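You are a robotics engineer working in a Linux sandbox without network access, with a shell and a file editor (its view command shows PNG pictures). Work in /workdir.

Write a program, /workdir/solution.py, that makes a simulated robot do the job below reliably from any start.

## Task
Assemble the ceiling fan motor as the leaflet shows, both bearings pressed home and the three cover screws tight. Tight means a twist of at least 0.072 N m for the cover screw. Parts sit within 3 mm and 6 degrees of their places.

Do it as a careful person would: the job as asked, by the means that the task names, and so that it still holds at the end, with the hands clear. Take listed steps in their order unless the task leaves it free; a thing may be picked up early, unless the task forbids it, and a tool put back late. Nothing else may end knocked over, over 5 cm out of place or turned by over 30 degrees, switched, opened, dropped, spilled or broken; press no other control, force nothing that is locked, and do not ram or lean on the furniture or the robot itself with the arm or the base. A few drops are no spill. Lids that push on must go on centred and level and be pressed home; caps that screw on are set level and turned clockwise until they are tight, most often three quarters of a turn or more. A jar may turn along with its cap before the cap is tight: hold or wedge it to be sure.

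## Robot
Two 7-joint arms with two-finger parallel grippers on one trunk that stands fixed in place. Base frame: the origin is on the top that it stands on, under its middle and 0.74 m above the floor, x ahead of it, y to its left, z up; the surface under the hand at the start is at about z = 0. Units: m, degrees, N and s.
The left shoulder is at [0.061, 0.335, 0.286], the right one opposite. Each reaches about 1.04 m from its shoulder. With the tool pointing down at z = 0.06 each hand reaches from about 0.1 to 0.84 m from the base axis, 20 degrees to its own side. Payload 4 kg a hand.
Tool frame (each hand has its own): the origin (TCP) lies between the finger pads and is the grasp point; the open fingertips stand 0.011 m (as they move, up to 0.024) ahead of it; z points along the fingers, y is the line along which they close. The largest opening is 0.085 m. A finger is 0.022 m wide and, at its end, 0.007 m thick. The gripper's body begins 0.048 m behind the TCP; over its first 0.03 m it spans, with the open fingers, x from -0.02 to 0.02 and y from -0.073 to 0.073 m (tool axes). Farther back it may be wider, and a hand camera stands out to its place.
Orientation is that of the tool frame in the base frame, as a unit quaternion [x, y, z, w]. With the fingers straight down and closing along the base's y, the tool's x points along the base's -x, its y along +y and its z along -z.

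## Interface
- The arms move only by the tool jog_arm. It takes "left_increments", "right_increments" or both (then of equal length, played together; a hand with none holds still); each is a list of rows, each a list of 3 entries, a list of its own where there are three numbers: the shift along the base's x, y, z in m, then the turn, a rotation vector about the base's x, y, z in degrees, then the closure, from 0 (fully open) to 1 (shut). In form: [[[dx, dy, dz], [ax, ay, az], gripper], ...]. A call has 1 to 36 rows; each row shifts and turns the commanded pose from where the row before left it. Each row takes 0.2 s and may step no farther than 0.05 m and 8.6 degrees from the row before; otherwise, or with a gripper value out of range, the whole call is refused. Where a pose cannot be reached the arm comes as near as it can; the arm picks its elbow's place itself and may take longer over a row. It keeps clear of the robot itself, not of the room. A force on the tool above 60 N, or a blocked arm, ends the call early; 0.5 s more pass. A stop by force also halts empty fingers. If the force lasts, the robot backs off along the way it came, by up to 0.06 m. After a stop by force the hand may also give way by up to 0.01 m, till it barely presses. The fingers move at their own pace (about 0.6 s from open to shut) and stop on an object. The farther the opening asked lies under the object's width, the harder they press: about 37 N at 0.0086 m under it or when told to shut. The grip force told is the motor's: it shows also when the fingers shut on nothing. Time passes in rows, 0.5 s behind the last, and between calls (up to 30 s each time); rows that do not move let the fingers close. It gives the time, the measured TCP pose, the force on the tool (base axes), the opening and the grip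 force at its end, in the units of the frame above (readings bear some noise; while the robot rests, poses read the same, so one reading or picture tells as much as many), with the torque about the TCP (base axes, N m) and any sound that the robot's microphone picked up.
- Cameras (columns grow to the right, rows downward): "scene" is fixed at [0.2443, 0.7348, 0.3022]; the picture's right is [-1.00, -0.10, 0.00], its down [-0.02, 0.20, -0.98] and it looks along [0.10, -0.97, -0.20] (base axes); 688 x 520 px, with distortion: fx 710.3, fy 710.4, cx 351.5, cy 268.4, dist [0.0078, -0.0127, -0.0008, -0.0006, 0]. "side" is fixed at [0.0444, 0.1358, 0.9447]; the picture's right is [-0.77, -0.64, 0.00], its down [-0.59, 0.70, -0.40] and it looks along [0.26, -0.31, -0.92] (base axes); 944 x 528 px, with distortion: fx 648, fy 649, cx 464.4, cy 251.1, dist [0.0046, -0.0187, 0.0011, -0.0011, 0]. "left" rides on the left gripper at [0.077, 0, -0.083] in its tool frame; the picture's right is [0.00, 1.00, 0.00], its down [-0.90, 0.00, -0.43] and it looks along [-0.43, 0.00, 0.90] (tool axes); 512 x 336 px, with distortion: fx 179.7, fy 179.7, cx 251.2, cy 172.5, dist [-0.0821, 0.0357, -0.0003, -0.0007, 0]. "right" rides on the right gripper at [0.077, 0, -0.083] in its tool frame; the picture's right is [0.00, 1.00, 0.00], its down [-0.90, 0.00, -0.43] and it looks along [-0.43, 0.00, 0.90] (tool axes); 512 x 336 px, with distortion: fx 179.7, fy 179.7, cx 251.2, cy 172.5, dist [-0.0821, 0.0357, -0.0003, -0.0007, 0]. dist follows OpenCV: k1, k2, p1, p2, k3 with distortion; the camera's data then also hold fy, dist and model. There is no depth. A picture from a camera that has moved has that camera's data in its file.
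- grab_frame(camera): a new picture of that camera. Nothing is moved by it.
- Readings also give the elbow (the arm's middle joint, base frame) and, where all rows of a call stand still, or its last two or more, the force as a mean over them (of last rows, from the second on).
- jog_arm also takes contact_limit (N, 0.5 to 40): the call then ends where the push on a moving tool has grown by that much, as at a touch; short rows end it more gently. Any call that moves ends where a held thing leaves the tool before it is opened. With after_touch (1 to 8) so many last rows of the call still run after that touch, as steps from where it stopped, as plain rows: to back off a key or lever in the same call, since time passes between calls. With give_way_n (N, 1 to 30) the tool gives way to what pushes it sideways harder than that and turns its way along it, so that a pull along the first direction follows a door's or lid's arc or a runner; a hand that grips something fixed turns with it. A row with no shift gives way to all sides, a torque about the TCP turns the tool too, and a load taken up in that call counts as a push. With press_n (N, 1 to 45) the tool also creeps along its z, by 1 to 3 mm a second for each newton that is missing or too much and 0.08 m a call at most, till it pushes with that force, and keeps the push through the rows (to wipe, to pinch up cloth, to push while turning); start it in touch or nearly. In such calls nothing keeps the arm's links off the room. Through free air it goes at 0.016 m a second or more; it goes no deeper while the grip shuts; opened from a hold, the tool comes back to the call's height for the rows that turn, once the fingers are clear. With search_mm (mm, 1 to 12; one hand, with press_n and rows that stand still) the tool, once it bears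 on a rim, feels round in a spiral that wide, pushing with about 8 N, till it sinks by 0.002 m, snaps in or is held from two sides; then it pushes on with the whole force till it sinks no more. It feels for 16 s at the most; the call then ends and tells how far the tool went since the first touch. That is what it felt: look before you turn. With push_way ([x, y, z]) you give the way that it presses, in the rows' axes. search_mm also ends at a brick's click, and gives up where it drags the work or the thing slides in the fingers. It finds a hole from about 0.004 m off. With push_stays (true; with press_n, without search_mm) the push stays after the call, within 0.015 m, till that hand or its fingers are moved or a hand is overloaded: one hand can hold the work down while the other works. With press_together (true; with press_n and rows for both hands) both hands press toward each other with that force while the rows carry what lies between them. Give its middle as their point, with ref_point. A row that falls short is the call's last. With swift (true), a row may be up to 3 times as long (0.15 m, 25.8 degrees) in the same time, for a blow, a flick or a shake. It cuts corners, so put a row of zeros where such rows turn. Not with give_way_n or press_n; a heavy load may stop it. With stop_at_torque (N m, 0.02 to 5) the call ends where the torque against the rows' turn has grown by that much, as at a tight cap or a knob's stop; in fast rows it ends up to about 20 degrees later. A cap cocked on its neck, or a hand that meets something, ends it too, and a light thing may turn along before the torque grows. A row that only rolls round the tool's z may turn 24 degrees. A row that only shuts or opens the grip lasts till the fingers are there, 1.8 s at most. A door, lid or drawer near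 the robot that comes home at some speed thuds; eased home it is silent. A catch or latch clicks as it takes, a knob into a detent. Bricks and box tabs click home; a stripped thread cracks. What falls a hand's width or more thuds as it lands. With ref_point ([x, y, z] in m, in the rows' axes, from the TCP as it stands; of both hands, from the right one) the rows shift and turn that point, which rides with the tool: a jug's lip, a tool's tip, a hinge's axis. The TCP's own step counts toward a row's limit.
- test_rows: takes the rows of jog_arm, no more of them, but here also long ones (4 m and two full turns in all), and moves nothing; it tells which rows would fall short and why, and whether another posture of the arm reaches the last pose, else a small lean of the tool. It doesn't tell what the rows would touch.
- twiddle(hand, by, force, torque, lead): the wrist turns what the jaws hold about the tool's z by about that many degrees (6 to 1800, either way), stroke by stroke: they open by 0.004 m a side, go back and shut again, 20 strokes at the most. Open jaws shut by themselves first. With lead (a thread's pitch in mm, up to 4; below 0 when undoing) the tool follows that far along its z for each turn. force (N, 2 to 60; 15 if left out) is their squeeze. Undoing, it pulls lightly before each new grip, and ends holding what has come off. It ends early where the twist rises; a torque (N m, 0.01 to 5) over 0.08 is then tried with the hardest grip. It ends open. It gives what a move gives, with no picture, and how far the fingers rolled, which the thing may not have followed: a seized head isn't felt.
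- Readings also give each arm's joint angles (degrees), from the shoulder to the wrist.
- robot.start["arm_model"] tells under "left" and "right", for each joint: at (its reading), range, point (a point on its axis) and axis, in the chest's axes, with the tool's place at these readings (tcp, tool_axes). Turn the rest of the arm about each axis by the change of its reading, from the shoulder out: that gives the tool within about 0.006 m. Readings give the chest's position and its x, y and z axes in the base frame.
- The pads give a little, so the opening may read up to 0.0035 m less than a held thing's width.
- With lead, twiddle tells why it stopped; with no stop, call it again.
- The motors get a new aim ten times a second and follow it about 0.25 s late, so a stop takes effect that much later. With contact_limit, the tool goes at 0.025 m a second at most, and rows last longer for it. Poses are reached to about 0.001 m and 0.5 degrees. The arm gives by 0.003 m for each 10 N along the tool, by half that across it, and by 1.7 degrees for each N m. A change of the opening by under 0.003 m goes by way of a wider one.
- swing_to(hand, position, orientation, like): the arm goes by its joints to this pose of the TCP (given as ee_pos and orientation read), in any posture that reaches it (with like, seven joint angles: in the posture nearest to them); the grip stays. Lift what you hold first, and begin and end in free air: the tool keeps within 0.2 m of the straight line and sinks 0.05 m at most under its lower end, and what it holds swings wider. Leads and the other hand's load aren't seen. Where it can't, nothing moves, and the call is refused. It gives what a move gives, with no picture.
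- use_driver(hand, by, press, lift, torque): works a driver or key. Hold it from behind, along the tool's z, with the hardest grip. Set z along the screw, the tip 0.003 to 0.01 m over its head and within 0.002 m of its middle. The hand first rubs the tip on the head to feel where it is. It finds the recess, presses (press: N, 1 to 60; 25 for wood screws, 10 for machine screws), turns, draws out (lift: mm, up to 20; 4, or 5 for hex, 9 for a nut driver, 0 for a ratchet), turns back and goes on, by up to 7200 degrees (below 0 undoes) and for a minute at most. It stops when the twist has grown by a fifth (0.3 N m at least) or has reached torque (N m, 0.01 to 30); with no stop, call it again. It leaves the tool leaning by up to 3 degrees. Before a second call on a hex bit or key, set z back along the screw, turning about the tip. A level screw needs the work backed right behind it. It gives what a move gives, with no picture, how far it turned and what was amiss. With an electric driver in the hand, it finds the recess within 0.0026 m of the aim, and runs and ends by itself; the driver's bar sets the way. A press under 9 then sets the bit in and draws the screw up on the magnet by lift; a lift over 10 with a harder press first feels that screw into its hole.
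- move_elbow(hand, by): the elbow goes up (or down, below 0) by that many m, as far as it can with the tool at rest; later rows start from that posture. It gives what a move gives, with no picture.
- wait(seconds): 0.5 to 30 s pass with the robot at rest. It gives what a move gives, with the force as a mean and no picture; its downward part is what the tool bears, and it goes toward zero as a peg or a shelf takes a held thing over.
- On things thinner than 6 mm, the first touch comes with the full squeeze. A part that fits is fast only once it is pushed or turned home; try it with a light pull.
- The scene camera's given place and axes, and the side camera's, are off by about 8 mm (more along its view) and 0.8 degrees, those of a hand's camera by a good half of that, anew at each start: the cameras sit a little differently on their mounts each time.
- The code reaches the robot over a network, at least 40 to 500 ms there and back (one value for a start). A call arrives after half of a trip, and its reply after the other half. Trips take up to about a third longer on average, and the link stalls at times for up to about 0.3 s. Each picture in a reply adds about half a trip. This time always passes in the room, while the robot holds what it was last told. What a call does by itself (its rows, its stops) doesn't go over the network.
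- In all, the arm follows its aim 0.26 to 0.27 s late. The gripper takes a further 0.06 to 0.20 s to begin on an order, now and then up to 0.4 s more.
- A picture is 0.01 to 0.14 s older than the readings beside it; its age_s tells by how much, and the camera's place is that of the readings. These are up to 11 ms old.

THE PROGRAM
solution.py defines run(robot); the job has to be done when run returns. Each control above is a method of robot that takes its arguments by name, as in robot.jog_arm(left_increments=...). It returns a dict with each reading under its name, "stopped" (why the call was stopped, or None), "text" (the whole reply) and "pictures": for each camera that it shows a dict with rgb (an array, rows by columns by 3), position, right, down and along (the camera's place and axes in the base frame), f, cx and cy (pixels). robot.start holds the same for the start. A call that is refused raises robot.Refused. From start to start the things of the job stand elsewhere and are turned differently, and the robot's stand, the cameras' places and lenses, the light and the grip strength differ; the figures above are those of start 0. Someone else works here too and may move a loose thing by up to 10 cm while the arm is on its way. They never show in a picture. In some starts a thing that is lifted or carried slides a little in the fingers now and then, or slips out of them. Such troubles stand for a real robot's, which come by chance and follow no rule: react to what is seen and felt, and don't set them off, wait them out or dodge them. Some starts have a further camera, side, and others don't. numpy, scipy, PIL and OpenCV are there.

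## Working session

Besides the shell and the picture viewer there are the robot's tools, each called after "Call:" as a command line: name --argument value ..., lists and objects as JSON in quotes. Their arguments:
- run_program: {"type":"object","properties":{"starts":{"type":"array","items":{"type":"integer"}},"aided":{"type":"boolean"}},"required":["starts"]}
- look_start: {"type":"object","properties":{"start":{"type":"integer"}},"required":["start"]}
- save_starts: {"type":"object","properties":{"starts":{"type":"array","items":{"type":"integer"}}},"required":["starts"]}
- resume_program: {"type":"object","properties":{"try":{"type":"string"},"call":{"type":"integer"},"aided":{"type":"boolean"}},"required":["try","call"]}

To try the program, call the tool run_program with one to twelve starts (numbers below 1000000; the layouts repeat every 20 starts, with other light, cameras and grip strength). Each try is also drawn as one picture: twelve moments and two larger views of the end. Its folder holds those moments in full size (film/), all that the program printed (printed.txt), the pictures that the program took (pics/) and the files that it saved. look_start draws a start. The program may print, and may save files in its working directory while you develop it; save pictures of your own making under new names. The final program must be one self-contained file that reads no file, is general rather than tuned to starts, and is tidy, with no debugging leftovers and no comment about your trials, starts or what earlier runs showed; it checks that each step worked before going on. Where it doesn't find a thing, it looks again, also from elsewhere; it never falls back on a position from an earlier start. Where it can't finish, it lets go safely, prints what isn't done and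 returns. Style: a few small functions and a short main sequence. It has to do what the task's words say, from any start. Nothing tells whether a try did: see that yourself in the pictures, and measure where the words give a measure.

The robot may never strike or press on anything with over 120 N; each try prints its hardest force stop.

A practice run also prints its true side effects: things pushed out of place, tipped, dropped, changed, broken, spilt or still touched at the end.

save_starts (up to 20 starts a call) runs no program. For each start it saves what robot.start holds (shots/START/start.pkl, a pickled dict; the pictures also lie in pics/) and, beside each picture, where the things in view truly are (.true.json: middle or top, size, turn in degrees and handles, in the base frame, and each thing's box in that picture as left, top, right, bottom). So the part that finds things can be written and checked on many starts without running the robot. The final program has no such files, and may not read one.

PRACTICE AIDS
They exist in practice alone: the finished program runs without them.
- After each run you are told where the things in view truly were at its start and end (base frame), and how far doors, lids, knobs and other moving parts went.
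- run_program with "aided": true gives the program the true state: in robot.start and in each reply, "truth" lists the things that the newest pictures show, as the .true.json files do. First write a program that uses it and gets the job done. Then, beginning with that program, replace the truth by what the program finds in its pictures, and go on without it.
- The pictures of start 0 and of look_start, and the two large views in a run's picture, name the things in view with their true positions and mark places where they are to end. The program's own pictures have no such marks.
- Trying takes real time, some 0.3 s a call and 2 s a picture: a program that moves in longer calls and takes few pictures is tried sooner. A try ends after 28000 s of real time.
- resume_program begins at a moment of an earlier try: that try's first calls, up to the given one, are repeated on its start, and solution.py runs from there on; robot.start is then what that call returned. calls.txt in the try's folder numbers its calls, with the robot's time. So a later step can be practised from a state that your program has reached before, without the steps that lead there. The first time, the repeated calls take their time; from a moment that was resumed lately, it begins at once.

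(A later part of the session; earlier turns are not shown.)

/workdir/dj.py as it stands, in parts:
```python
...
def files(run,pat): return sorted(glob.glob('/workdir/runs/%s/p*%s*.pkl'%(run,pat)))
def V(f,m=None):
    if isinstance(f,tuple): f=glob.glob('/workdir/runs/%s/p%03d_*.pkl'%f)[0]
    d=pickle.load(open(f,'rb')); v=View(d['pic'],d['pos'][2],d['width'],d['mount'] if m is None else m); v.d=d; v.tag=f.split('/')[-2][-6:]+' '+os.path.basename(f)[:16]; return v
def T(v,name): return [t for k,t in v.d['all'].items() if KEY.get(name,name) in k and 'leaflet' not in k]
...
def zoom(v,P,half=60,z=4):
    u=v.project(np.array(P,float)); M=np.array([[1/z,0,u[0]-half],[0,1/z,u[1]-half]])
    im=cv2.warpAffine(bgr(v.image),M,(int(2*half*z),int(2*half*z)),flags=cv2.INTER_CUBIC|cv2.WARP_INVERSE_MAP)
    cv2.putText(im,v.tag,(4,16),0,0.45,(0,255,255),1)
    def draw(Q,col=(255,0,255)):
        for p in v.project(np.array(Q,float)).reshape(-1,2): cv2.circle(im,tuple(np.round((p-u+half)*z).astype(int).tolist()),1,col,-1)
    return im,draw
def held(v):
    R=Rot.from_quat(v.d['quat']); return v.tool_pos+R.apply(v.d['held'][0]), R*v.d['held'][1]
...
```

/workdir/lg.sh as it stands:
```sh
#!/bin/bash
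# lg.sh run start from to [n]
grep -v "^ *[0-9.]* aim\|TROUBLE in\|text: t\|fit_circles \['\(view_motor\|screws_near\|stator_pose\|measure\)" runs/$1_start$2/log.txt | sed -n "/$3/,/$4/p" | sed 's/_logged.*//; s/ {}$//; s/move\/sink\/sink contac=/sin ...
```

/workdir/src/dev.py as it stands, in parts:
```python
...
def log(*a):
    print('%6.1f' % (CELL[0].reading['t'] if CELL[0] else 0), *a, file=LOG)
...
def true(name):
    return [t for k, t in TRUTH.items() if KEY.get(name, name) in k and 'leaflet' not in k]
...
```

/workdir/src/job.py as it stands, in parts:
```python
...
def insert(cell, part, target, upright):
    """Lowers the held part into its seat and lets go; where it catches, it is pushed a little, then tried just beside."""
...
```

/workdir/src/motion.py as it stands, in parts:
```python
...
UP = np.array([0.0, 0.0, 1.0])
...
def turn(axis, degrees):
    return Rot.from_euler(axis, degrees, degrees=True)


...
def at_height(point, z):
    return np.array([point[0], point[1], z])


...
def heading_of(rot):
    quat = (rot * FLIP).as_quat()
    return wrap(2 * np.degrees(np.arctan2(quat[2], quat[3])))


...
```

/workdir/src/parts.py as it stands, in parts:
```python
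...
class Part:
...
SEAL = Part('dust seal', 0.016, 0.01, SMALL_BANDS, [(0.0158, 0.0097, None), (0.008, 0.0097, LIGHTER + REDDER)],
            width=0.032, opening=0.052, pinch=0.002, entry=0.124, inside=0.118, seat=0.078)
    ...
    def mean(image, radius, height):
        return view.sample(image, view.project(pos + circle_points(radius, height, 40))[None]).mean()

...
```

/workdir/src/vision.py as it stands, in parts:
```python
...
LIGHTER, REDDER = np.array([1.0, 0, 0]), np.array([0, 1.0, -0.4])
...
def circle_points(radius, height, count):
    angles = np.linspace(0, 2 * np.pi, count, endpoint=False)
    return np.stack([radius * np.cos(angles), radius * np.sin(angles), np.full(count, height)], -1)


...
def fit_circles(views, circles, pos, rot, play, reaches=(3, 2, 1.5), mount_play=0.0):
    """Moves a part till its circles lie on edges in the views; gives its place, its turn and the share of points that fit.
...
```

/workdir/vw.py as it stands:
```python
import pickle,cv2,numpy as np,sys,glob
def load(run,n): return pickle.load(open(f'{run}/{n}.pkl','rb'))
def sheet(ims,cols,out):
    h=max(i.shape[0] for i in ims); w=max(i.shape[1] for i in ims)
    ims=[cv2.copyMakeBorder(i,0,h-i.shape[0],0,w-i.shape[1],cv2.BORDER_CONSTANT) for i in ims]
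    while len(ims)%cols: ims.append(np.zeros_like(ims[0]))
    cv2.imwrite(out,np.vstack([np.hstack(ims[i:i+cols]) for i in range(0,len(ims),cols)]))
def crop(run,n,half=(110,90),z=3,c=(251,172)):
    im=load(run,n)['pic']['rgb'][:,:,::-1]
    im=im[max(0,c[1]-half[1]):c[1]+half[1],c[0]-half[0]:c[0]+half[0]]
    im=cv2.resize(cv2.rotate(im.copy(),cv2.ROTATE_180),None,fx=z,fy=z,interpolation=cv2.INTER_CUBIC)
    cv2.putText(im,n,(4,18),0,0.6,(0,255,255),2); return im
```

```bash
cd /workdir && python - <<'E'
import glob,re,numpy as np
for part in ('small black bearing','rotor ring','stator','large red bearing','upper cover','dust seal'):
    print(part)
    rows=[]
    for d in sorted(glob.glob('runs/03[23]_*')):
        L=[l for l in open(d+'/log.txt') if 'look_in_hand' in l or ' pick ' in l]
        prev=None;first=None
        for i,l in enumerate(L):
            m=re.search(r'look_in_hand '+part+r' held \[(.*?)\] \[(.*?)\] w (\S+) err \[(.*?)\] tilt (\S+)',l)
            if not m: continue
            q=re.search(r'q (\S+)',L[i-1])[1]; e=np.array(m[4].split(),float); h=np.array(m[1].split(),float)
            if i+1<len(L) and ' pick ' in L[i+1]: first=(h,e,q)
            else: rows.append((d[9:],first,(h,e,q),m[5]))
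    e1=np.array([r[1][1] for r in rows]); e2=np.array([r[2][1] for r in rows])
    f=lambda e:'xy med %.1f max %.1f z %.1f..%.1f'%(np.median(np.hypot(*e[:,:2].T)),np.hypot(*e[:,:2].T).max(),e[:,2].min(),e[:,2].max())
    print('  first',f(e1),' second',f(e2))
    for d,a,b,t in rows:
        if np.linalg.norm(b[0]-a[0])>1.8 or np.hypot(*b[1][:2])>1.6: print('    ',d,'change',np.round(b[0]-a[0],1),'err1',a[1],'q',a[2],'err2',b[1],'q',b[2],t)
E
cat > t45.py <<'E'
from dj import *
ims=[]
for run in ('033_start66','033_start70','033_start60'):
    fs=[f for f in files(run,'look_in_hand') if 'seal' in f or 'fit_se' in f][:4]
    for f in (fs+fs)[:4]:
        v=V(f); p,R=held(v); im,draw=zoom(v,p+UP*0.01,38,5)
        for c in SEAL.circles: draw(p+R.apply(circle_points(c[0],c[1],24)))
        ims.append(im)
sheet(ims,4,'v/a.png')
E
python t45.py
```

```text
small black bearing
  first xy med 0.7 max 1.4 z -0.8..1.1  second xy med 0.9 max 1.7 z -0.6..1.7
     start53 change [ 0.5 -0.2 -0.2] err1 [ 1.1 -0.7  0.1] q 0.46 err2 [ 1.6 -0.3  0.3] q 0.35 0.4/0
     start70 change [1.5 0.1 0.5] err1 [ 1.3 -0.2 -0.6] q 0.44 err2 [1.7 0.1 1.7] q 0.31 0.3/1
rotor ring
  first xy med 0.9 max 1.4 z -1.2..1.3  second xy med 0.7 max 1.9 z -0.7..1.7
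     start65 change [0.2 0.2 0. ] err1 [ 0.  -0.5  0.7] q 0.57 err2 [ 0.8 -1.7  0.5] q 0.54 0.7/2
     start72 change [1.  0.7 5.5] err1 [-0.7 -0.3  0.4] q 0.57 err2 [-0.3 -0.4  1.7] q 0.48 2.1/2
stator
  first xy med 0.9 max 2.2 z -3.5..0.5  second xy med 0.8 max 1.9 z -3.2..1.8
     start26 change [ 4.2 -0.4  2.5] err1 [ 0.5  0.9 -1. ] q 0.24 err2 [-0.5  0.   0.6] q 0.35 3.5/2
     start50 change [ 3.1 -0.5  2.5] err1 [ 0.2 -0.2 -0.6] q 0.34 err2 [ 0.5 -0.4  0.3] q 0.43 1.5/1
     start57 change [ 2.6 -0.3  0.6] err1 [-0.2  0.3  0.4] q 0.26 err2 [ 0.6  0.6 -1.1] q 0.21 1.8/1
     start62 change [2.4 0.  3. ] err1 [ 0.1  0.8 -0.6] q 0.39 err2 [ 0.6 -0.2  1.8] q 0.43 0.7/0
     start66 change [-1.  -1.2  1.3] err1 [ 0.4  0.6 -2.9] q 0.29 err2 [1.2 0.7 0.1] q 0.43 1.7/1
     start69 change [-0.6  0.4 -0.2] err1 [-1.9  1.1 -3.5] q 0.16 err2 [-1.9  0.4 -3.2] q 0.38 0.5/4
large red bearing
  first xy med 0.9 max 1.7 z -0.9..0.8  second xy med 0.7 max 1.7 z -0.7..0.7
     start62 change [-0.2  0.3  0.2] err1 [1.5 0.5 0.3] q 0.82 err2 [ 1.7 -0.4 -0.4] q 0.77 0.3/0
upper cover
  first xy med 0.9 max 1.6 z 0.0..1.3  second xy med 0.9 max 1.5 z -0.0..1.4
dust seal
  first xy med 1.0 max 1.8 z -1.5..0.3  second xy med 1.2 max 2.8 z -2.8..0.5
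     start3 change [0.2 0.1 1.1] err1 [-1.1  0.3 -0.3] q 0.45 err2 [-1.8  0.  -1.5] q 0.69 0.7/0
     start31 change [-0.2  0.   0. ] err1 [-1.3 -0.7 -0.5] q 0.60 err2 [-2.  -2.  -0.5] q 0.55 0.4/1
     start47 change [0.3 0.  0.1] err1 [-1.   0.8  0.2] q 0.78 err2 [-1.8 -0.4 -0.5] q 0.64 0.3/0
     start54 change [-0.2 -0.2  0.7] err1 [-1.1  1.4 -0.5] q 0.73 err2 [-2.3 -0.3 -0.9] q 0.73 0.6/0
     start57 change [-0.4 -0.2  0.1] err1 [-1.3 -0.4 -1.5] q 0.63 err2 [-1.7  0.2 -0.8] q 0.60 0.5/1
     start63 change [-0.3 -0.1  0.5] err1 [-1.2  0.2 -1.1] q 0.52 err2 [-2.1 -0.7 -1.3] q 0.65 0.2/0
     start66 change [-2.5  0.  -1.7] err1 [-0.1  0.7 -1.1] q 0.73 err2 [-1.8 -0.3 -2.8] q 0.65 1.0/1
     start69 change [-0.7 -0.5  0.3] err1 [-0.6  1.7 -0.3] q 0.40 err2 [-2.5  0.  -1. ] q 0.61 0.3/2
     start70 change [-2.4  0.1 -0.6] err1 [ 0.8 -0.7 -0.3] q 0.69 err2 [-0.7 -2.3 -2.8] q 0.37 0.2/3
     start71 change [-0.4  0.   0.3] err1 [-0.9 -1.5 -0.8] q 0.52 err2 [-1.3 -2.4 -0.9] q 0.56 0.5/0
```

View /workdir/v/a.png

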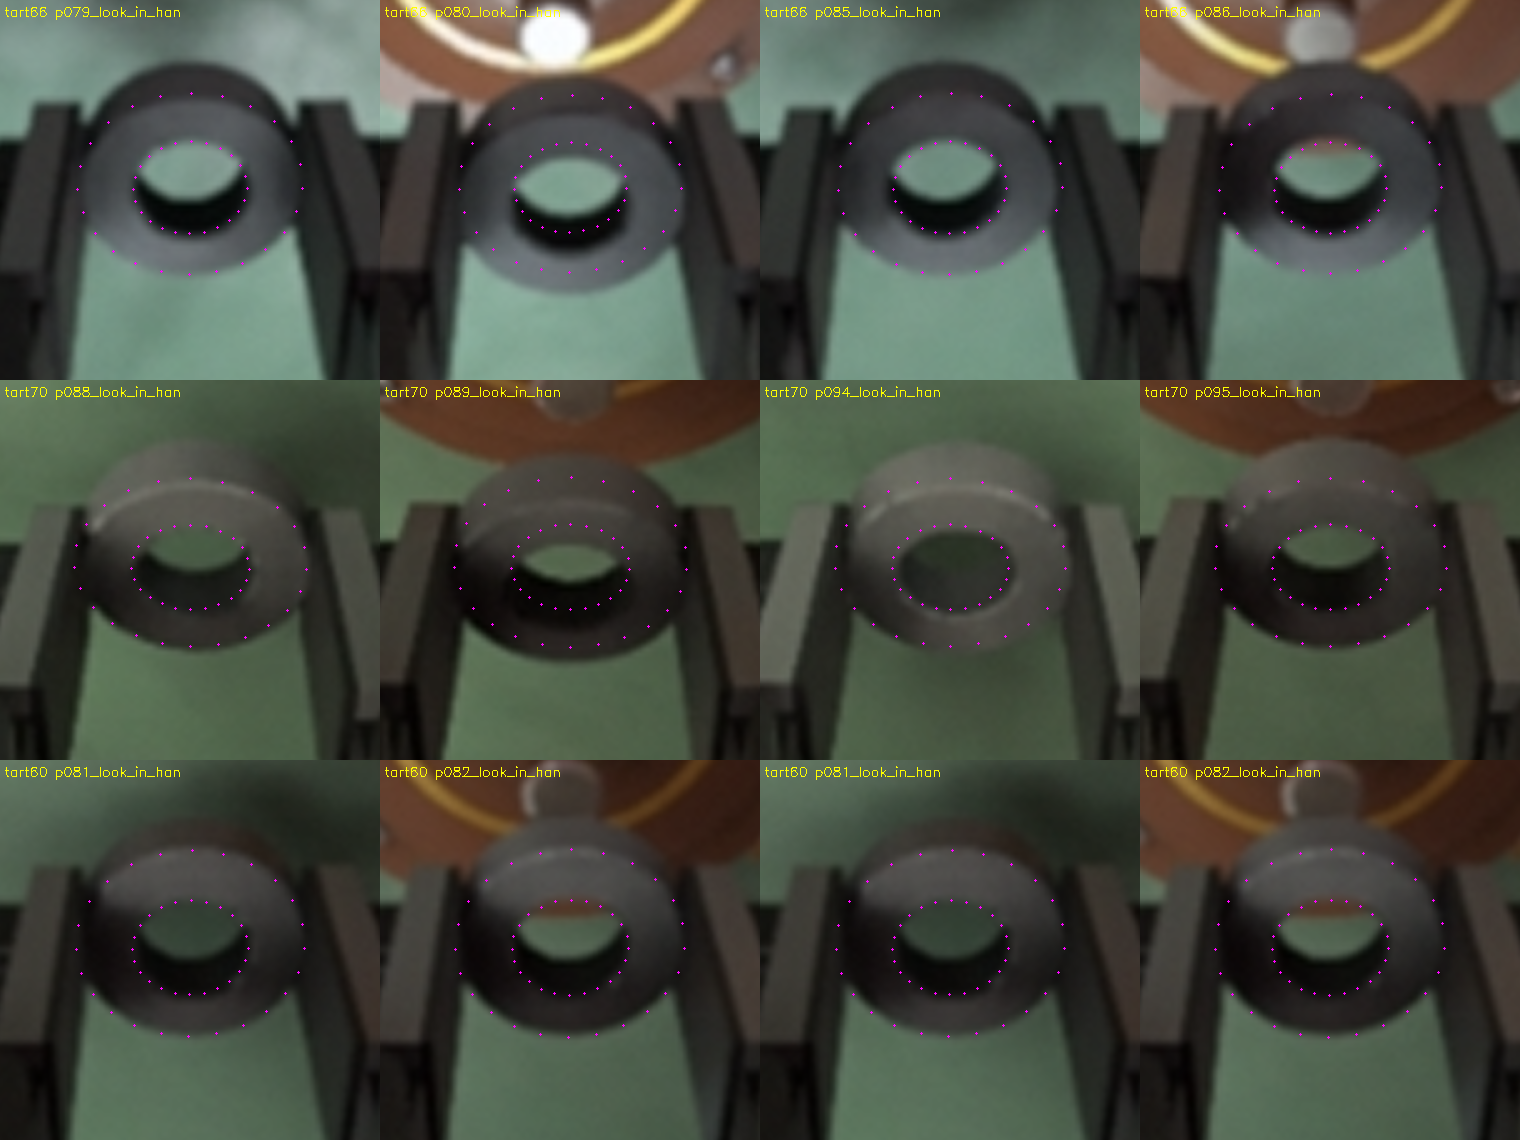

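```bash
cd /workdir && python - <<'E'
import glob,re,numpy as np,collections
sh=collections.defaultdict(list); ins=collections.defaultdict(list)
for d in sorted(glob.glob('runs/03[23]_*')+glob.glob('runs/02[23]_*')):
    L=[l for l in open(d+'/log.txt') if ' aim ' not in l]
    for i,l in enumerate(L):
        m=re.search(r'look_in_hand (\D+) held',l)
        if m and '03' in d[5:8]:
            s=np.array(re.search(r'shift \[(.*?)\]',L[i-1])[1].split(),float)
            sh[m[1],' pick ' in L[i+1]].append(round(float(np.linalg.norm(s)),1))
        m=re.search(r'[0-9] insert (.*)',l)
        if m:
            zs=[]; j=i-1
            while j>0 and not re.search('look_in_hand|pinch_screw|feel_tip|grab',L[j]):
                k=re.search(r'sunk: foot \[(.*?)\]',L[j])
                if k: zs.insert(0,round(1000*float(k[1].split()[2]),1))
                j-=1
            ins[m[1][:22]].append((d[6:8]+'_'+d[14:],zs))
for k,v in sh.items():
    if k[0][0] in 'ld' or 'black' in k[0]: print(k,sorted(v))
for k,v in ins.items():
    print(k,len(v),'at once',sum(len(z)==1 for _,z in v)); 
    if 'screw' not in k: print('   ',[x for x in v if len(x[1])>1])
E
grep -l "'pop'" runs/0*/log.txt | head -20
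```

```text
('small black bearing', True) [0.1, 0.2, 0.3, 0.4, 0.4, 0.4, 0.4, 0.5, 0.5, 0.5, 0.6, 0.6, 0.6, 0.6, 0.6, 0.7, 0.7, 0.7, 0.9, 0.9, 0.9, 1.1, 1.1, 1.2, 1.4, 1.5]
('small black bearing', False) [0.1, 0.1, 0.2, 0.3, 0.3, 0.4, 0.4, 0.4, 0.4, 0.5, 0.5, 0.5, 0.5, 0.6, 0.6, 0.6, 0.6, 0.6, 0.6, 0.7, 0.8, 1.3, 1.6]
('large red bearing', True) [0.2, 0.3, 0.3, 0.3, 0.4, 0.4, 0.4, 0.4, 0.4, 0.5, 0.5, 0.5, 0.6, 0.6, 0.6, 0.7, 0.7, 0.8, 0.8, 0.9, 0.9, 0.9, 0.9, 1.2]
('large red bearing', False) [0.1, 0.2, 0.2, 0.2, 0.2, 0.2, 0.3, 0.4, 0.4, 0.4, 0.4, 0.5, 0.5, 0.5, 0.5, 0.5, 0.6, 0.6, 0.6, 0.6, 0.6, 0.7, 0.8, 2.9]
('dust seal', True) [0.3, 0.3, 0.3, 0.4, 0.6, 0.6, 0.7, 0.8, 0.9, 0.9, 0.9, 0.9, 0.9, 0.9, 0.9, 1.1, 1.1, 1.1, 1.1, 1.2, 1.3, 1.4, 1.6, 1.6, 1.6, 2.0]
('dust seal', False) [0.1, 0.2, 0.2, 0.2, 0.3, 0.3, 0.4, 0.4, 0.4, 0.4, 0.4, 0.5, 0.5, 0.5, 0.6, 0.6, 0.6, 0.6, 0.7, 0.8, 0.8, 0.9, 1.1, 1.3, 2.4, 3.1]
small black bearing 46 at once 40
    [('22_18', [12.7, 10.3]), ('22_35', [12.5, 9.3]), ('23_0', [12.4, 8.9]), ('33_60', [12.6, 9.6]), ('33_62', [12.3, 9.3]), ('33_69', [13.5, 10.1])]
rotor ring 47 at once 45
    [('23_0', [36.2, 35.7, 35.5]), ('33_61', [35.7, 35.6])]
stator 47 at once 35
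    [('22_26', [21.9, 7.2]), ('22_29', [21.2, 16.9, 16.8, 16.6, 8.2]), ('22_8', [23.9, 22.7, 23.9, 23.3, 22.1, 21.2, 22.8, 22.8, 21.9, 9.0]), ('23_0', [24.7, 24.2, 8.7]), ('23_1', [16.3, 8.8]), ('23_2', [23.3, 8.9]), ('23_26', [18.2, 7.3]), ('23_35', [23.3, 8.6]), ('23_8', [23.6, 22.4, 22.8, 22.9, 22.2, 9.1]), ('32_59', [15.6, 8.5]), ('33_60', [23.5, 8.9]), ('33_64', [22.6, 8.8])]
large red bearing 47 at once 47
    []
upper cover 50 at once 39
    [('22_35', [42.3, 36.5]), ('22_36', [41.8, 36.4]), ('23_0', [42.9, 36.7]), ('23_2', [42.7, 37.1]), ('32_26', [43.3, 36.6]), ('32_44', [42.6, 36.8]), ('32_57', [42.4, 36.7]), ('33_61', [42.5, 36.6]), ('33_62', [42.4, 36.7]), ('33_66', [42.7, 36.6]), ('33_69', [42.7, 36.9])]
screw 138 at once 114
TROUBLE the upper cove 1 at once 0
    [('22_2', [40.9, 40.2, 42.8, 40.3, 40.6, 40.4, 40.1, 40.0, 41.1, 40.3, 40.1, 40.1])]
screwdriver 73 at once 72
dust seal 38 at once 9
    [('22_2', [122.0, 122.0, 122.8, 122.9, 121.7, 78.0]), ('22_26', [121.3, 121.3, 122.6, 122.6, 120.4, 77.1]), ('22_30', [121.9, 121.7, 78.1]), ('22_31', [122.0, 121.8, 123.0, 122.6, 122.7, 122.4, 122.0, 121.8, 122.2, 121.8, 110.8, 79.4]), ('22_34', [122.0, 121.4, 121.9, 121.1, 78.4]), ('22_35', [122.4, 78.4]), ('23_0', [121.7, 78.4]), ('23_1', [120.9, 120.9, 121.6, 120.5, 121.9, 120.6, 78.3]), ('23_23', [121.6, 121.4, 122.1, 120.7, 112.4]), ('23_29', [120.8, 77.1]), ('23_35', [121.7, 78.0]), ('23_36', [121.4, 78.0]), ('23_8', [121.5, 77.8]), ('32_26', [121.2, 121.1, 121.8, 121.5, 121.2, 121.1, 121.6, 121.4, 120.5, 77.0]), ('32_31', [122.3, 121.2, 122.4, 121.9, 121.6, 78.1]), ('32_47', [123.0, 122.7, 123.1, 122.7, 79.4]), ('32_54', [120.7, 119.9, 120.2, 118.8, 114.8]), ('32_57', [121.5, 121.2, 122.1, 121.7, 120.7, 120.1, 122.2, 122.3, 121.9, 121.7, 121.5, 121.0, 121.9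, 121.9, 120.3, 77.9]), ('32_59', [123.0, 122.9, 122.3, 122.5, 122.4, 122.0, 78.2]), ('33_60', [121.7, 78.1]), ('33_61', [121.8, 121.5, 121.1, 120.8, 121.8, 121.3, 78.0]), ('33_63', [121.5, 121.0, 121.0, 120.6, 78.0]), ('33_64', [122.2, 122.2, 111.6]), ('33_65', [121.4, 77.8]), ('33_66', [120.5, 120.5, 121.6, 121.6, 76.8]), ('33_68', [121.9, 121.8, 122.8, 122.8, 121.7, 78.0]), ('33_69', [122.1, 122.2, 122.5, 122.4, 121.4, 77.5]), ('33_71', [121.6, 121.4, 122.3, 121.5, 120.6, 78.5]), ('33_72', [121.3, 78.2])]
TROUBLE the dust seal  5 at once 0
    [('22_31', [123.5, 121.7, 121.4, 120.9, 123.5, 115.5, 115.6, 115.3, 118.2, 115.3, 116.4, 115.3]), ('22_34', [122.3, 116.6, 116.7, 116.4, 117.0, 116.6, 116.9, 116.4, 117.1, 116.1, 116.9, 116.3]), ('23_23', [121.1, 120.1, 121.9, 121.8, 120.0, 120.3, 121.9, 121.9, 120.9, 120.8, 121.1, 120.8, 121.9, 121.9, 120.9, 120.0]), ('33_66', [120.6, 120.7, 120.6, 120.6, 118.8, 118.6, 120.3, 120.7, 119.5, 119.4, 120.1, 119.6, 120.6, 120.6, 119.4, 119.2]), ('33_70', [121.2, 121.2, 121.2, 121.2, 121.1, 121.1, 121.0, 121.0, 120.9, 120.9, 120.0, 119.1, 121.3, 121.3, 119.1, 119.1])]
runs/014_start0/log.txt
runs/014_start39/log.txt
runs/015_start23/log.txt
runs/015_start30/log.txt
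runs/015_start32/log.txt
runs/015_start37/log.txt
runs/015_start39/log.txt
runs/017_start0/log.txt
runs/017_start2/log.txt
runs/017_start26/log.txt
runs/017_start29/log.txt
runs/017_start30/log.txt
runs/017_start31/log.txt
runs/017_start34/log.txt
runs/017_start5/log.txt
runs/022_start0/log.txt
runs/022_start2/log.txt
runs/022_start26/log.txt
runs/022_start29/log.txt
runs/022_start31/log.txt
```

```bash
cd /workdir && grep -H "heard" runs/03[23]_*/log.txt | sed -E "s/runs.0(..)_start([0-9]+).log.txt: */\1_\2 /; s/\[.*heard//" | awk '{k=$1; $1=""; $3=""; a[k]=a[k] ";" $0} END {for (k in a) print k a[k]}' | sed "s/rest.press.press_home//g; s/move.sink.sink/sink/g; s/contac=//g; s/': '//g; s/'}//g; s/  */ /g" | sort | cut -c1-420
```

```text
32_26; 189.8 sink 3 snap; 496.8 sink 3 snap
32_2; 138.8 sink 3 snap; 394.8 sink 3.5 snap
32_31; 176.3 sink 3 snap; 464.8 sink 3.5 snap; 487.9 press_=10 pop; 490.0 move/rise/press snap
32_3; 233.1 sink 3 snap; 542.6 press_=10 snap
32_44; 219.3 sink 3 snap; 473.5 sink 3.5 snap; 532.5 travel/carry/place thud
32_45; 162.0 sink 3 snap; 459.8 sink 3.5 snap
32_47; 146.5 sink 3 snap; 422.7 sink 3.5 snap
32_50; 139.1 sink 3 snap; 378.0 sink 3.5 snap
32_53; 154.9 press_=25 snap; 455.8 sink 3.5 snap
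32_54; 138.1 sink 3 snap; 493.3 sink 3.5 snap
32_57; 150.4 sink 3 snap; 408.9 sink 3.5 snap; 2080.9 sink 10.0 pop; 2082.9 move/rise/insert snap; 2095.7 sink 10.0 pop; 2097.7 move/rise/insert snap
32_59; 136.9 sink 3.5 snap; 728.0 sink 3.5 snap; 1866.9 sink 10.0 pop; 1868.6 move/rise/insert snap; 1875.8 sink 10.0 pop; 1877.5 move/rise/insert snap
33_60; 155.7 press_=25 snap; 399.5 sink 3.5 snap
33_61; 158.1 sink 3 snap; 408.9 sink 3.5 snap
33_62; 151.4 sink 3 snap; 390.9 sink 3.5 snap
33_63; 145.6 sink 3 snap; 389.4 rest/fingers/release snap
33_64; 233.6 sink 3 snap; 510.1 sink 3.5 snap
33_65; 171.4 sink 3 snap; 444.8 sink 3.5 snap
33_66; 137.7 sink 3 snap; 373.9 sink 3.5 snap; 1635.1 sink 10.0 pop; 1636.9 move/rise/insert snap
33_68; 146.2 sink 3 snap; 381.8 sink 3.5 snap; 1514.4 sink 10.0 pop; 1515.8 move/rise/insert snap
33_69; 133.5 sink 3 snap; 364.9 sink 3.5 snap; 1411.7 sink 10.0 pop; 1413.3 move/rise/insert snap
33_70; 135.7 sink 3.5 snap; 448.5 sink 3 snap
33_71; 141.9 sink 3 snap; 376.8 sink 3.5 snap
33_72; 462.2 sink 3.5 snap
```

```bash
cd /workdir && cat > t46.py <<'E'
from dj import *
S=[]
for f in files('03[23]_start*','look_in_hand'):
    if 'fit_se' not in f: continue
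    v=V(f); t=T(v,'dust seal')[0]
    if t['tilt']>3: continue
    S.append((v,np.array(t['centre'])-UP*0.005))
print(len(S))
def look(v,circles,sx=0.0015,sz=0.0007):
    R=Rot.from_quat(v.d['quat']); x,y,z=R.as_matrix().T; p,rot=held(v); lever=p-(v.tool_pos+z*0.021)
    play=[np.r_[w*s,0,0,0] for w,s in ((x,sx),(y,0.0004),(z,sz))]+[np.r_[np.cross(w,lever),w]*np.radians(s) for w,s in ((y,0.7),(x,0.5))]
    return fit_circles([v],circles,p,rot,play,(4,3,2,1.5)),R
def test(name,circles,**k):
    E=[];Q=[]
    for v,t in S:
        (p,r,q),R=look(v,circles,**k); E.append(1000*turn('z',-heading_of(R)).apply(p-t)); Q.append(q)
    E=np.array(E); print(name,'mean',np.round(E.mean(0),2),'sd',np.round(E.std(0),2),'q min %.2f med %.2f'%(min(Q),np.median(Q)))
if __name__=='__main__':
    test('now',SEAL.circles)
    for ro,ho,ri,hi in ((0.0155,0.0097,0.008,0.0097),(0.0158,0.0097,0.0083,0.0097),(0.0158,0.0097,0.0077,0.0097),(0.0158,0.009,0.008,0.009),(0.016,0.009,0.0077,0.009),(0.0155,0.009,0.008,0.009)):
        test((ro,ho,ri,hi),[(ro,ho,None),(ri,hi,LIGHTER+REDDER)])
    for c in SEAL.circles: test('only %s'%c[0],[c])
    test('with foot',SEAL.circles+[(0.0158,0.0003,None)])
E
python t46.py
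```

```text
52
now mean [-0.71 -0.32 -0.55] sd [1.01 0.51 0.7 ] q min 0.37 med 0.60
(0.0155, 0.0097, 0.008, 0.0097) mean [-0.57 -0.32 -0.24] sd [0.96 0.52 0.7 ] q min 0.37 med 0.60
(0.0158, 0.0097, 0.0083, 0.0097) mean [-0.77 -0.32 -0.59] sd [0.99 0.53 0.69] q min 0.37 med 0.57
(0.0158, 0.0097, 0.0077, 0.0097) mean [-0.64 -0.33 -0.47] sd [1.02 0.52 0.69] q min 0.29 med 0.58
(0.0158, 0.009, 0.008, 0.009) mean [-1.14 -0.32 -0.24] sd [1.01 0.51 0.73] q min 0.36 med 0.60
(0.016, 0.009, 0.0077, 0.009) mean [-1.06 -0.34 -0.37] sd [1.16 0.52 0.87] q min 0.30 med 0.54
(0.0155, 0.009, 0.008, 0.009) mean [-0.89 -0.32  0.03] sd [1.12 0.51 0.88] q min 0.24 med 0.57
only 0.0158 mean [-0.67 -0.34 -0.6 ] sd [1.12 0.52 0.9 ] q min 0.27 med 0.72
only 0.008 mean [-0.63 -0.27 -0.47] sd [1.   0.53 0.75] q min 0.19 med 0.54
with foot mean [-0.58 -0.32 -0.48] sd [0.74 0.51 0.56] q min 0.36 med 0.54
```

```bash
cd /workdir && ./lg.sh 033 72 "===== find" "===== press the black" 40 200; grep -n -i "snap\|click\|pop" runs/033_start72/calls.txt | head; sed -n 95,112p runs/033_start72/calls.txt | cut -c1-220
```

```text
 109.2 ===== find the parts True None call 59 real 146
 112.0 #63 p016_inspect_find_place
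 112.0 find small black bearing [0.1868 0.0491 0.    ] err [-0.2  0.1  0. ] tilt 0.0/0
 115.1 #67 p017_pick_place_fit_black_bearing
 115.1 fit_circles ['pick'] shift [0.2 0.2 0. ] tilt 0.0 q 0.48
 125.1 close_on small black bearing miss [-0.3 -0.3  0. ] w 0.0317 grip 40.6
 128.6 #78 p018_look_in_hand_pick_place_fit_black_bearin
 128.6 fit_circles ['look_in_hand'] shift [-0.1 -0.6  0. ] tilt 0.1 q 0.40
 128.6 look_in_hand small black bearing held [-0.3  0.5 28.2] [ 0.002 -0.003 -1.   ] w 0.0317 err [ 0.4 -0.   0. ] tilt 0.1/0
 128.6 pick small black bearing hand roll 3 tilt 0
 128.6 #80 travel/carry/place  [0.3586, -0.0811, 0.1077] F [0.7, -0.1, -0.1] T [0.02, 0.01, 0.0] w 0.0002 row 15: the held thing left the tool
 141.4 #88 sink 3 [0.3603, -0.0801, 0.0481] F [0.1, -0.3, 0.5] T [0.01, 0.02, 0.01] w 0.0156 row 2: touch
 142.6 #89 rest/press/press_home press_=25 [0.3604, -0.0784, 0.0403] F [-2.5, -0.7, 18.8] T [0.04, 0.06, 0.0] w 0.0183 
 144.5 #90 move/rise/press  [0.361, -0.0785, 0.0476] F [0.7, 1.0, 7.9] T [0.03, 0.06, 0.01] w 0.016 row 3: the held thing left the tool
 145.6 press excess -0.0019
 153.8 #99 sink 3 [0.3594, -0.0804, 0.0486] F [-0.7, -0.3, 1.0] T [0.0, -0.02, -0.03] w 0.0156 row 4: touch
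 155.3 #100 rest/press/press_home press_=40 [0.3618, -0.0807, 0.0414] F [-1.7, -7.0, 37.8] T [-0.32, 0.02, -0.08] w 0.0176 
 157.2 #101 move/rise/press  [0.3603, -0.0806, 0.0422] F [-1.6, 0.6, 2.0] T [0.05, 0.02, 0.04] w 0.0156 row 3: the held thing left the tool
 158.3 press excess -0.0008
 158.3 ===== press the black bearing home True None call 101 real 194
95 150.4 s jog_arm
96 151.2 s jog_arm
97 152.1 s jog_arm
98 153.8 s jog_arm
99 155.3 s jog_arm
100 157.2 s jog_arm
101 158.3 s jog_arm
102 158.5 s test_rows
103 162.0 s jog_arm
104 163.1 s wait
105 163.3 s grab_frame
106 163.6 s test_rows
107 168.7 s jog_arm
108 169.8 s wait
109 170.0 s grab_frame
110 170.4 s test_rows
111 174.1 s jog_arm
112 175.2 s wait
```

```bash
cd /workdir && cat > t47.py <<'E'
from dj import *
ims=[];last=None
for f in files('033_start72',''):
    a=pickle.load(open(f,'rb')); t=[(t['centre'],t['tilt'],t['yaw']) for k,t in a['all'].items() if 'black bear' in k]
    if t!=last: print(os.path.basename(f),t)
    last=t
for f in files('033_start72','view_motor')[:6]:
    v=V(f); ims.append(zoom(v,at_height(v.d['centre'],0.015),45,4)[0])
sheet(ims,3,'v/a.png')
E
python t47.py; ./lg.sh 033 72 "===== fit the rotor" "===== press the red" 60 170 | grep -v "fit_circles\|p0[0-9][0-9]_"
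```

```text
p001_overview_survey_logged_work.pkl [([0.187, 0.049, 0.005], 0, 10.0)]
p018_look_in_hand_pick_place_fit_black_bearin.pkl [([0.187, 0.049, 0.035], 0, 10.0)]
p019_view_motor_fit_ring_logged.pkl [([0.361, -0.08, 0.013], 180, 128.0)]
p039_view_motor_view_shaft_fit_red_bearing.pkl [([0.36, -0.08, 0.013], 180, 128.0)]
p070_find_recess_tighten_logged_work.pkl [([0.359, -0.081, 0.013], 180, 128.0)]
p071_find_recess_tighten_logged_work.pkl [([0.359, -0.081, 0.013], 180, 127.0)]
p072_feel_tip_put_driver_back_return_driver_l.pkl [([0.359, -0.08, 0.013], 180, 127.0)]
 314.8 ===== fit the rotor ring True None call 214 real 377
 327.0 view_motor [ 0.3596 -0.0803  0.    ] err [-0.4 -0.3  0. ] tilt 0.0/0 yaws [-90.0, -178.0]
 346.6 find stator [ 0.4268 -0.2991  0.0001] err [-0.  -0.7 -1.3] tilt 18.5/19
 363.9 close_on stator miss [-0.1 -0.1  0.5] w 0.0148 grip 40.5
 367.4 look_in_hand stator held [  6.9   0.9 105.8] [-0.024 -0.007 -1.   ] w 0.0148 err [ 0.7 -0.6 -0.2] tilt 4.9/5
 367.4 pick stator hand roll 27 tilt 3
 373.8 look_in_hand stator held [  6.5   0.5 105.6] [-0.018 -0.003 -1.   ] w 0.0148 err [ 0.1  0.1 -0.1] tilt 0.0/0
 382.4 #263 sink 3.5 [0.3563, -0.0835, 0.1144] F [0.3, -0.1, -5.8] T [-0.02, 0.0, -0.02] w 0.0148 row 19: touch
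 387.0    sunk: foot [ 0.359  -0.0809  0.0087] F [0.3, -0.1, -5.8] T [-0.02, 0.0, -0.02]
 389.3 insert stator
 397.6 #275 sink 3 [0.3604, -0.0787, 0.1477] F [-0.1, -0.3, 0.9] T [-0.02, 0.01, 0.0] w 0.0 row 10: touch
 400.3 #276 rest/press/press_home press_=10 [0.3605, -0.0786, 0.1476] F [-1.4, -0.9, 11.6] T [-0.02, 0.04, -0.01] w 0.0 
 403.2 press excess -0.0003
 403.2 ===== fit the stator True None call 277 real 475
 414.2 view_motor [ 0.3599 -0.0804  0.    ] err [-0.1 -0.4  0. ] tilt 0.0/0 yaws [-90.0, -178.0]
 414.2 hole_angle 59.90 off 59.90
 414.2 view_shaft shaft off [-1.1  0.3 -0. ] holes 59.9 true [-90.0]
 418.9 find large red bearing [0.1208 0.1161 0.    ] err [-0.2  0.1 -0.5] tilt 0.0/0
 436.8 close_on large red bearing miss [-0.3  0.5 -0.9] w 0.0349 grip 40.9
 440.3 look_in_hand large red bearing held [-0.7 -0.1 24.2] [ 0.008 -0.002 -1.   ] w 0.0349 err [-0.7  0.1 -0.4] tilt 0.3/0
 440.3 pick large red bearing hand roll 8 tilt 0
 446.9 look_in_hand large red bearing held [-0.8  0.2 23.9] [ 0.012  0.    -1.   ] w 0.0349 err [-0.1 -0.3  0.5] tilt 0.4/0
 462.2 #321 sink 3.5 [0.3598, -0.0794, 0.0784] F [0.2, -0.6, -1.9] T [-0.02, 0.05, 0.0] w 0.0349 row 16: touch {'heard': 'snap'}
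 466.1    sunk: foot [ 0.359  -0.0806  0.0545] F [0.2, -0.6, -1.9] T [-0.02, 0.05, 0.0]
 468.5 insert large red bearing
 477.3 #330 sink 3 [0.3592, -0.0798, 0.0889] F [-0.4, -0.4, 0.7] T [-0.01, 0.08, 0.0] w 0.0212 row 8: touch
 479.6 #331 rest/press/press_home press_=10 [0.3593, -0.0794, 0.0888] F [-1.3, -1.1, 9.3] T [-0.05, 0.11, 0.0] w 0.0216 
 483.9 press excess -0.0002
 483.9 ===== press the red bearing home True snap call 332 real 563
```

View /workdir/v/a.png

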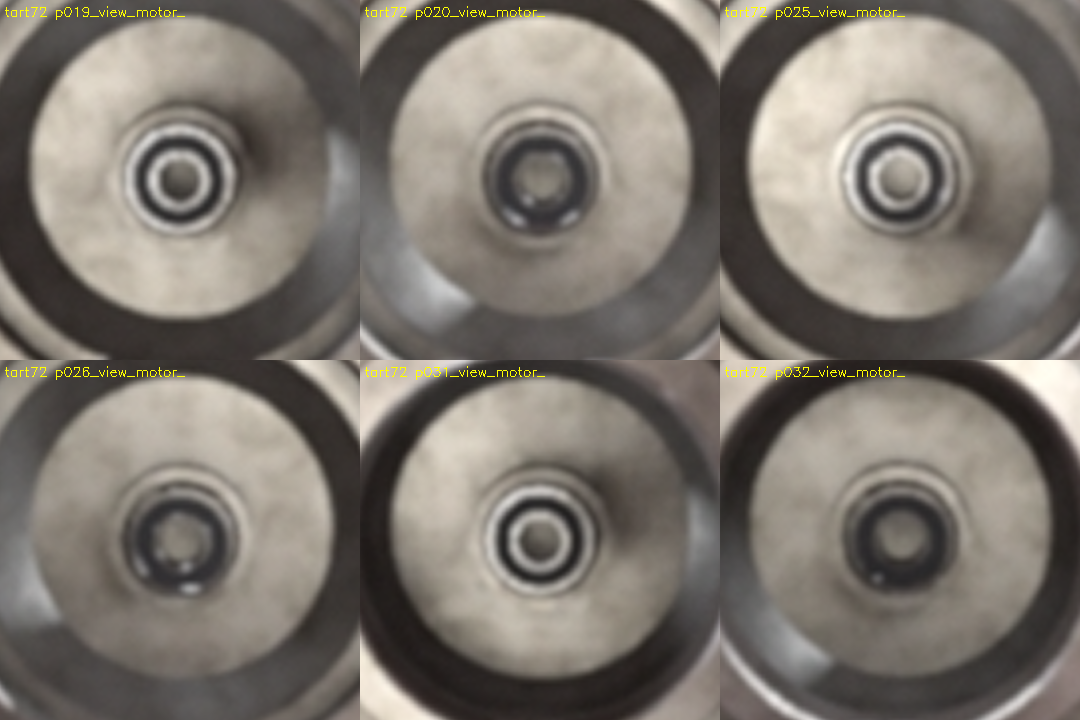

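```bash
cd /workdir && grep -H "tilt [0-9.]*/1[0-9][0-9]" runs/0*/log.txt | cut -c1-170 | head -20; python - <<'E'
import glob,json
seen=set()
for f in sorted(glob.glob('/workdir/shots/*/pics/*.true.json'))[:4]:
    d=json.load(open(f)); d=d if isinstance(d,list) else d.get('things',d)
    for t in d:
        if t['name'] not in seen: seen.add(t['name']); print({k:v for k,v in t.items() if k not in ('box',)})
E
```

```text
{'name': 'rotor ring', 'centre': [0.251, -0.306, 0.009], 'size': [0.128, 0.128, 0.018], 'yaw': 102.0, 'tilt': 0, 'foot_top_z': [0.0, 0.018]}
{'name': 'wound stator', 'centre': [0.43, -0.264, 0.061], 'size': [0.1, 0.1, 0.115], 'yaw': -81.0, 'tilt': 0, 'foot_top_z': [0.004, 0.119]}
{'name': 'upper motor cover', 'centre': [0.415, 0.145, 0.021], 'size': [0.165, 0.168, 0.042], 'yaw': -70.0, 'tilt': 0, 'foot_top_z': [0.0, 0.042]}
{'name': 'grey dust seal', 'centre': [0.231, -0.133, 0.005], 'size': [0.032, 0.032, 0.01], 'yaw': 180.0, 'tilt': 0, 'foot_top_z': [0.0, 0.01]}
{'name': 'small black bearing', 'centre': [0.201, 0.006, 0.005], 'size': [0.032, 0.032, 0.01], 'yaw': 68.0, 'tilt': 0, 'foot_top_z': [0.0, 0.01]}
{'name': 'large red bearing', 'centre': [0.187, 0.086, 0.006], 'size': [0.035, 0.035, 0.011], 'yaw': 75.0, 'tilt': 0, 'foot_top_z': [0.0, 0.011]}
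{'name': 'cover screw', 'centre': [0.505, -0.035, 0.041], 'size': [0.009, 0.009, 0.016], 'yaw': -90.0, 'tilt': 0, 'foot_top_z': [0.033, 0.049]}
{'name': 'yellow screwdriver', 'centre': [0.505, -0.128, 0.083], 'size': [0.026, 0.026, 0.157], 'yaw': -90.0, 'tilt': 2, 'foot_top_z': [0.004, 0.161]}
{'name': 'stator block', 'centre': [0.43, -0.264, 0.008], 'size': [0.08, 0.08, 0.016], 'yaw': -81.0, 'tilt': 0, 'foot_top_z': [0.0, 0.016]}
{'name': 'ceiling fan motor leaflet', 'centre': [0.637, -0.08, 0.133], 'size': [0.42, 0.193, 0.265], 'yaw': -90.0, 'tilt': 0, 'foot_top_z': [0.0, 0.265]}
{'name': 'lower motor cover', 'centre': [0.36, -0.08, 0.018], 'size': [0.165, 0.168, 0.036], 'yaw': -90.0, 'tilt': 0, 'foot_top_z': [0.0, 0.036]}
{'name': 'yellow sleeve', 'centre': [0.32, 0.31, 0.03], 'size': [0.007, 0.007, 0.032], 'yaw': -90.0, 'tilt': 0, 'foot_top_z': [0.014, 0.046]}
{'name': 'black sleeve', 'centre': [0.32, 0.35, 0.03], 'size': [0.007, 0.007, 0.032], 'yaw': -90.0, 'tilt': 0, 'foot_top_z': [0.014, 0.046]}
{'name': 'shielded bearing', 'centre': [0.44, 0.4, 0.005], 'size': [0.032, 0.032, 0.01], 'yaw': -90.0, 'tilt': 0, 'foot_top_z': [0.0, 0.01]}
```

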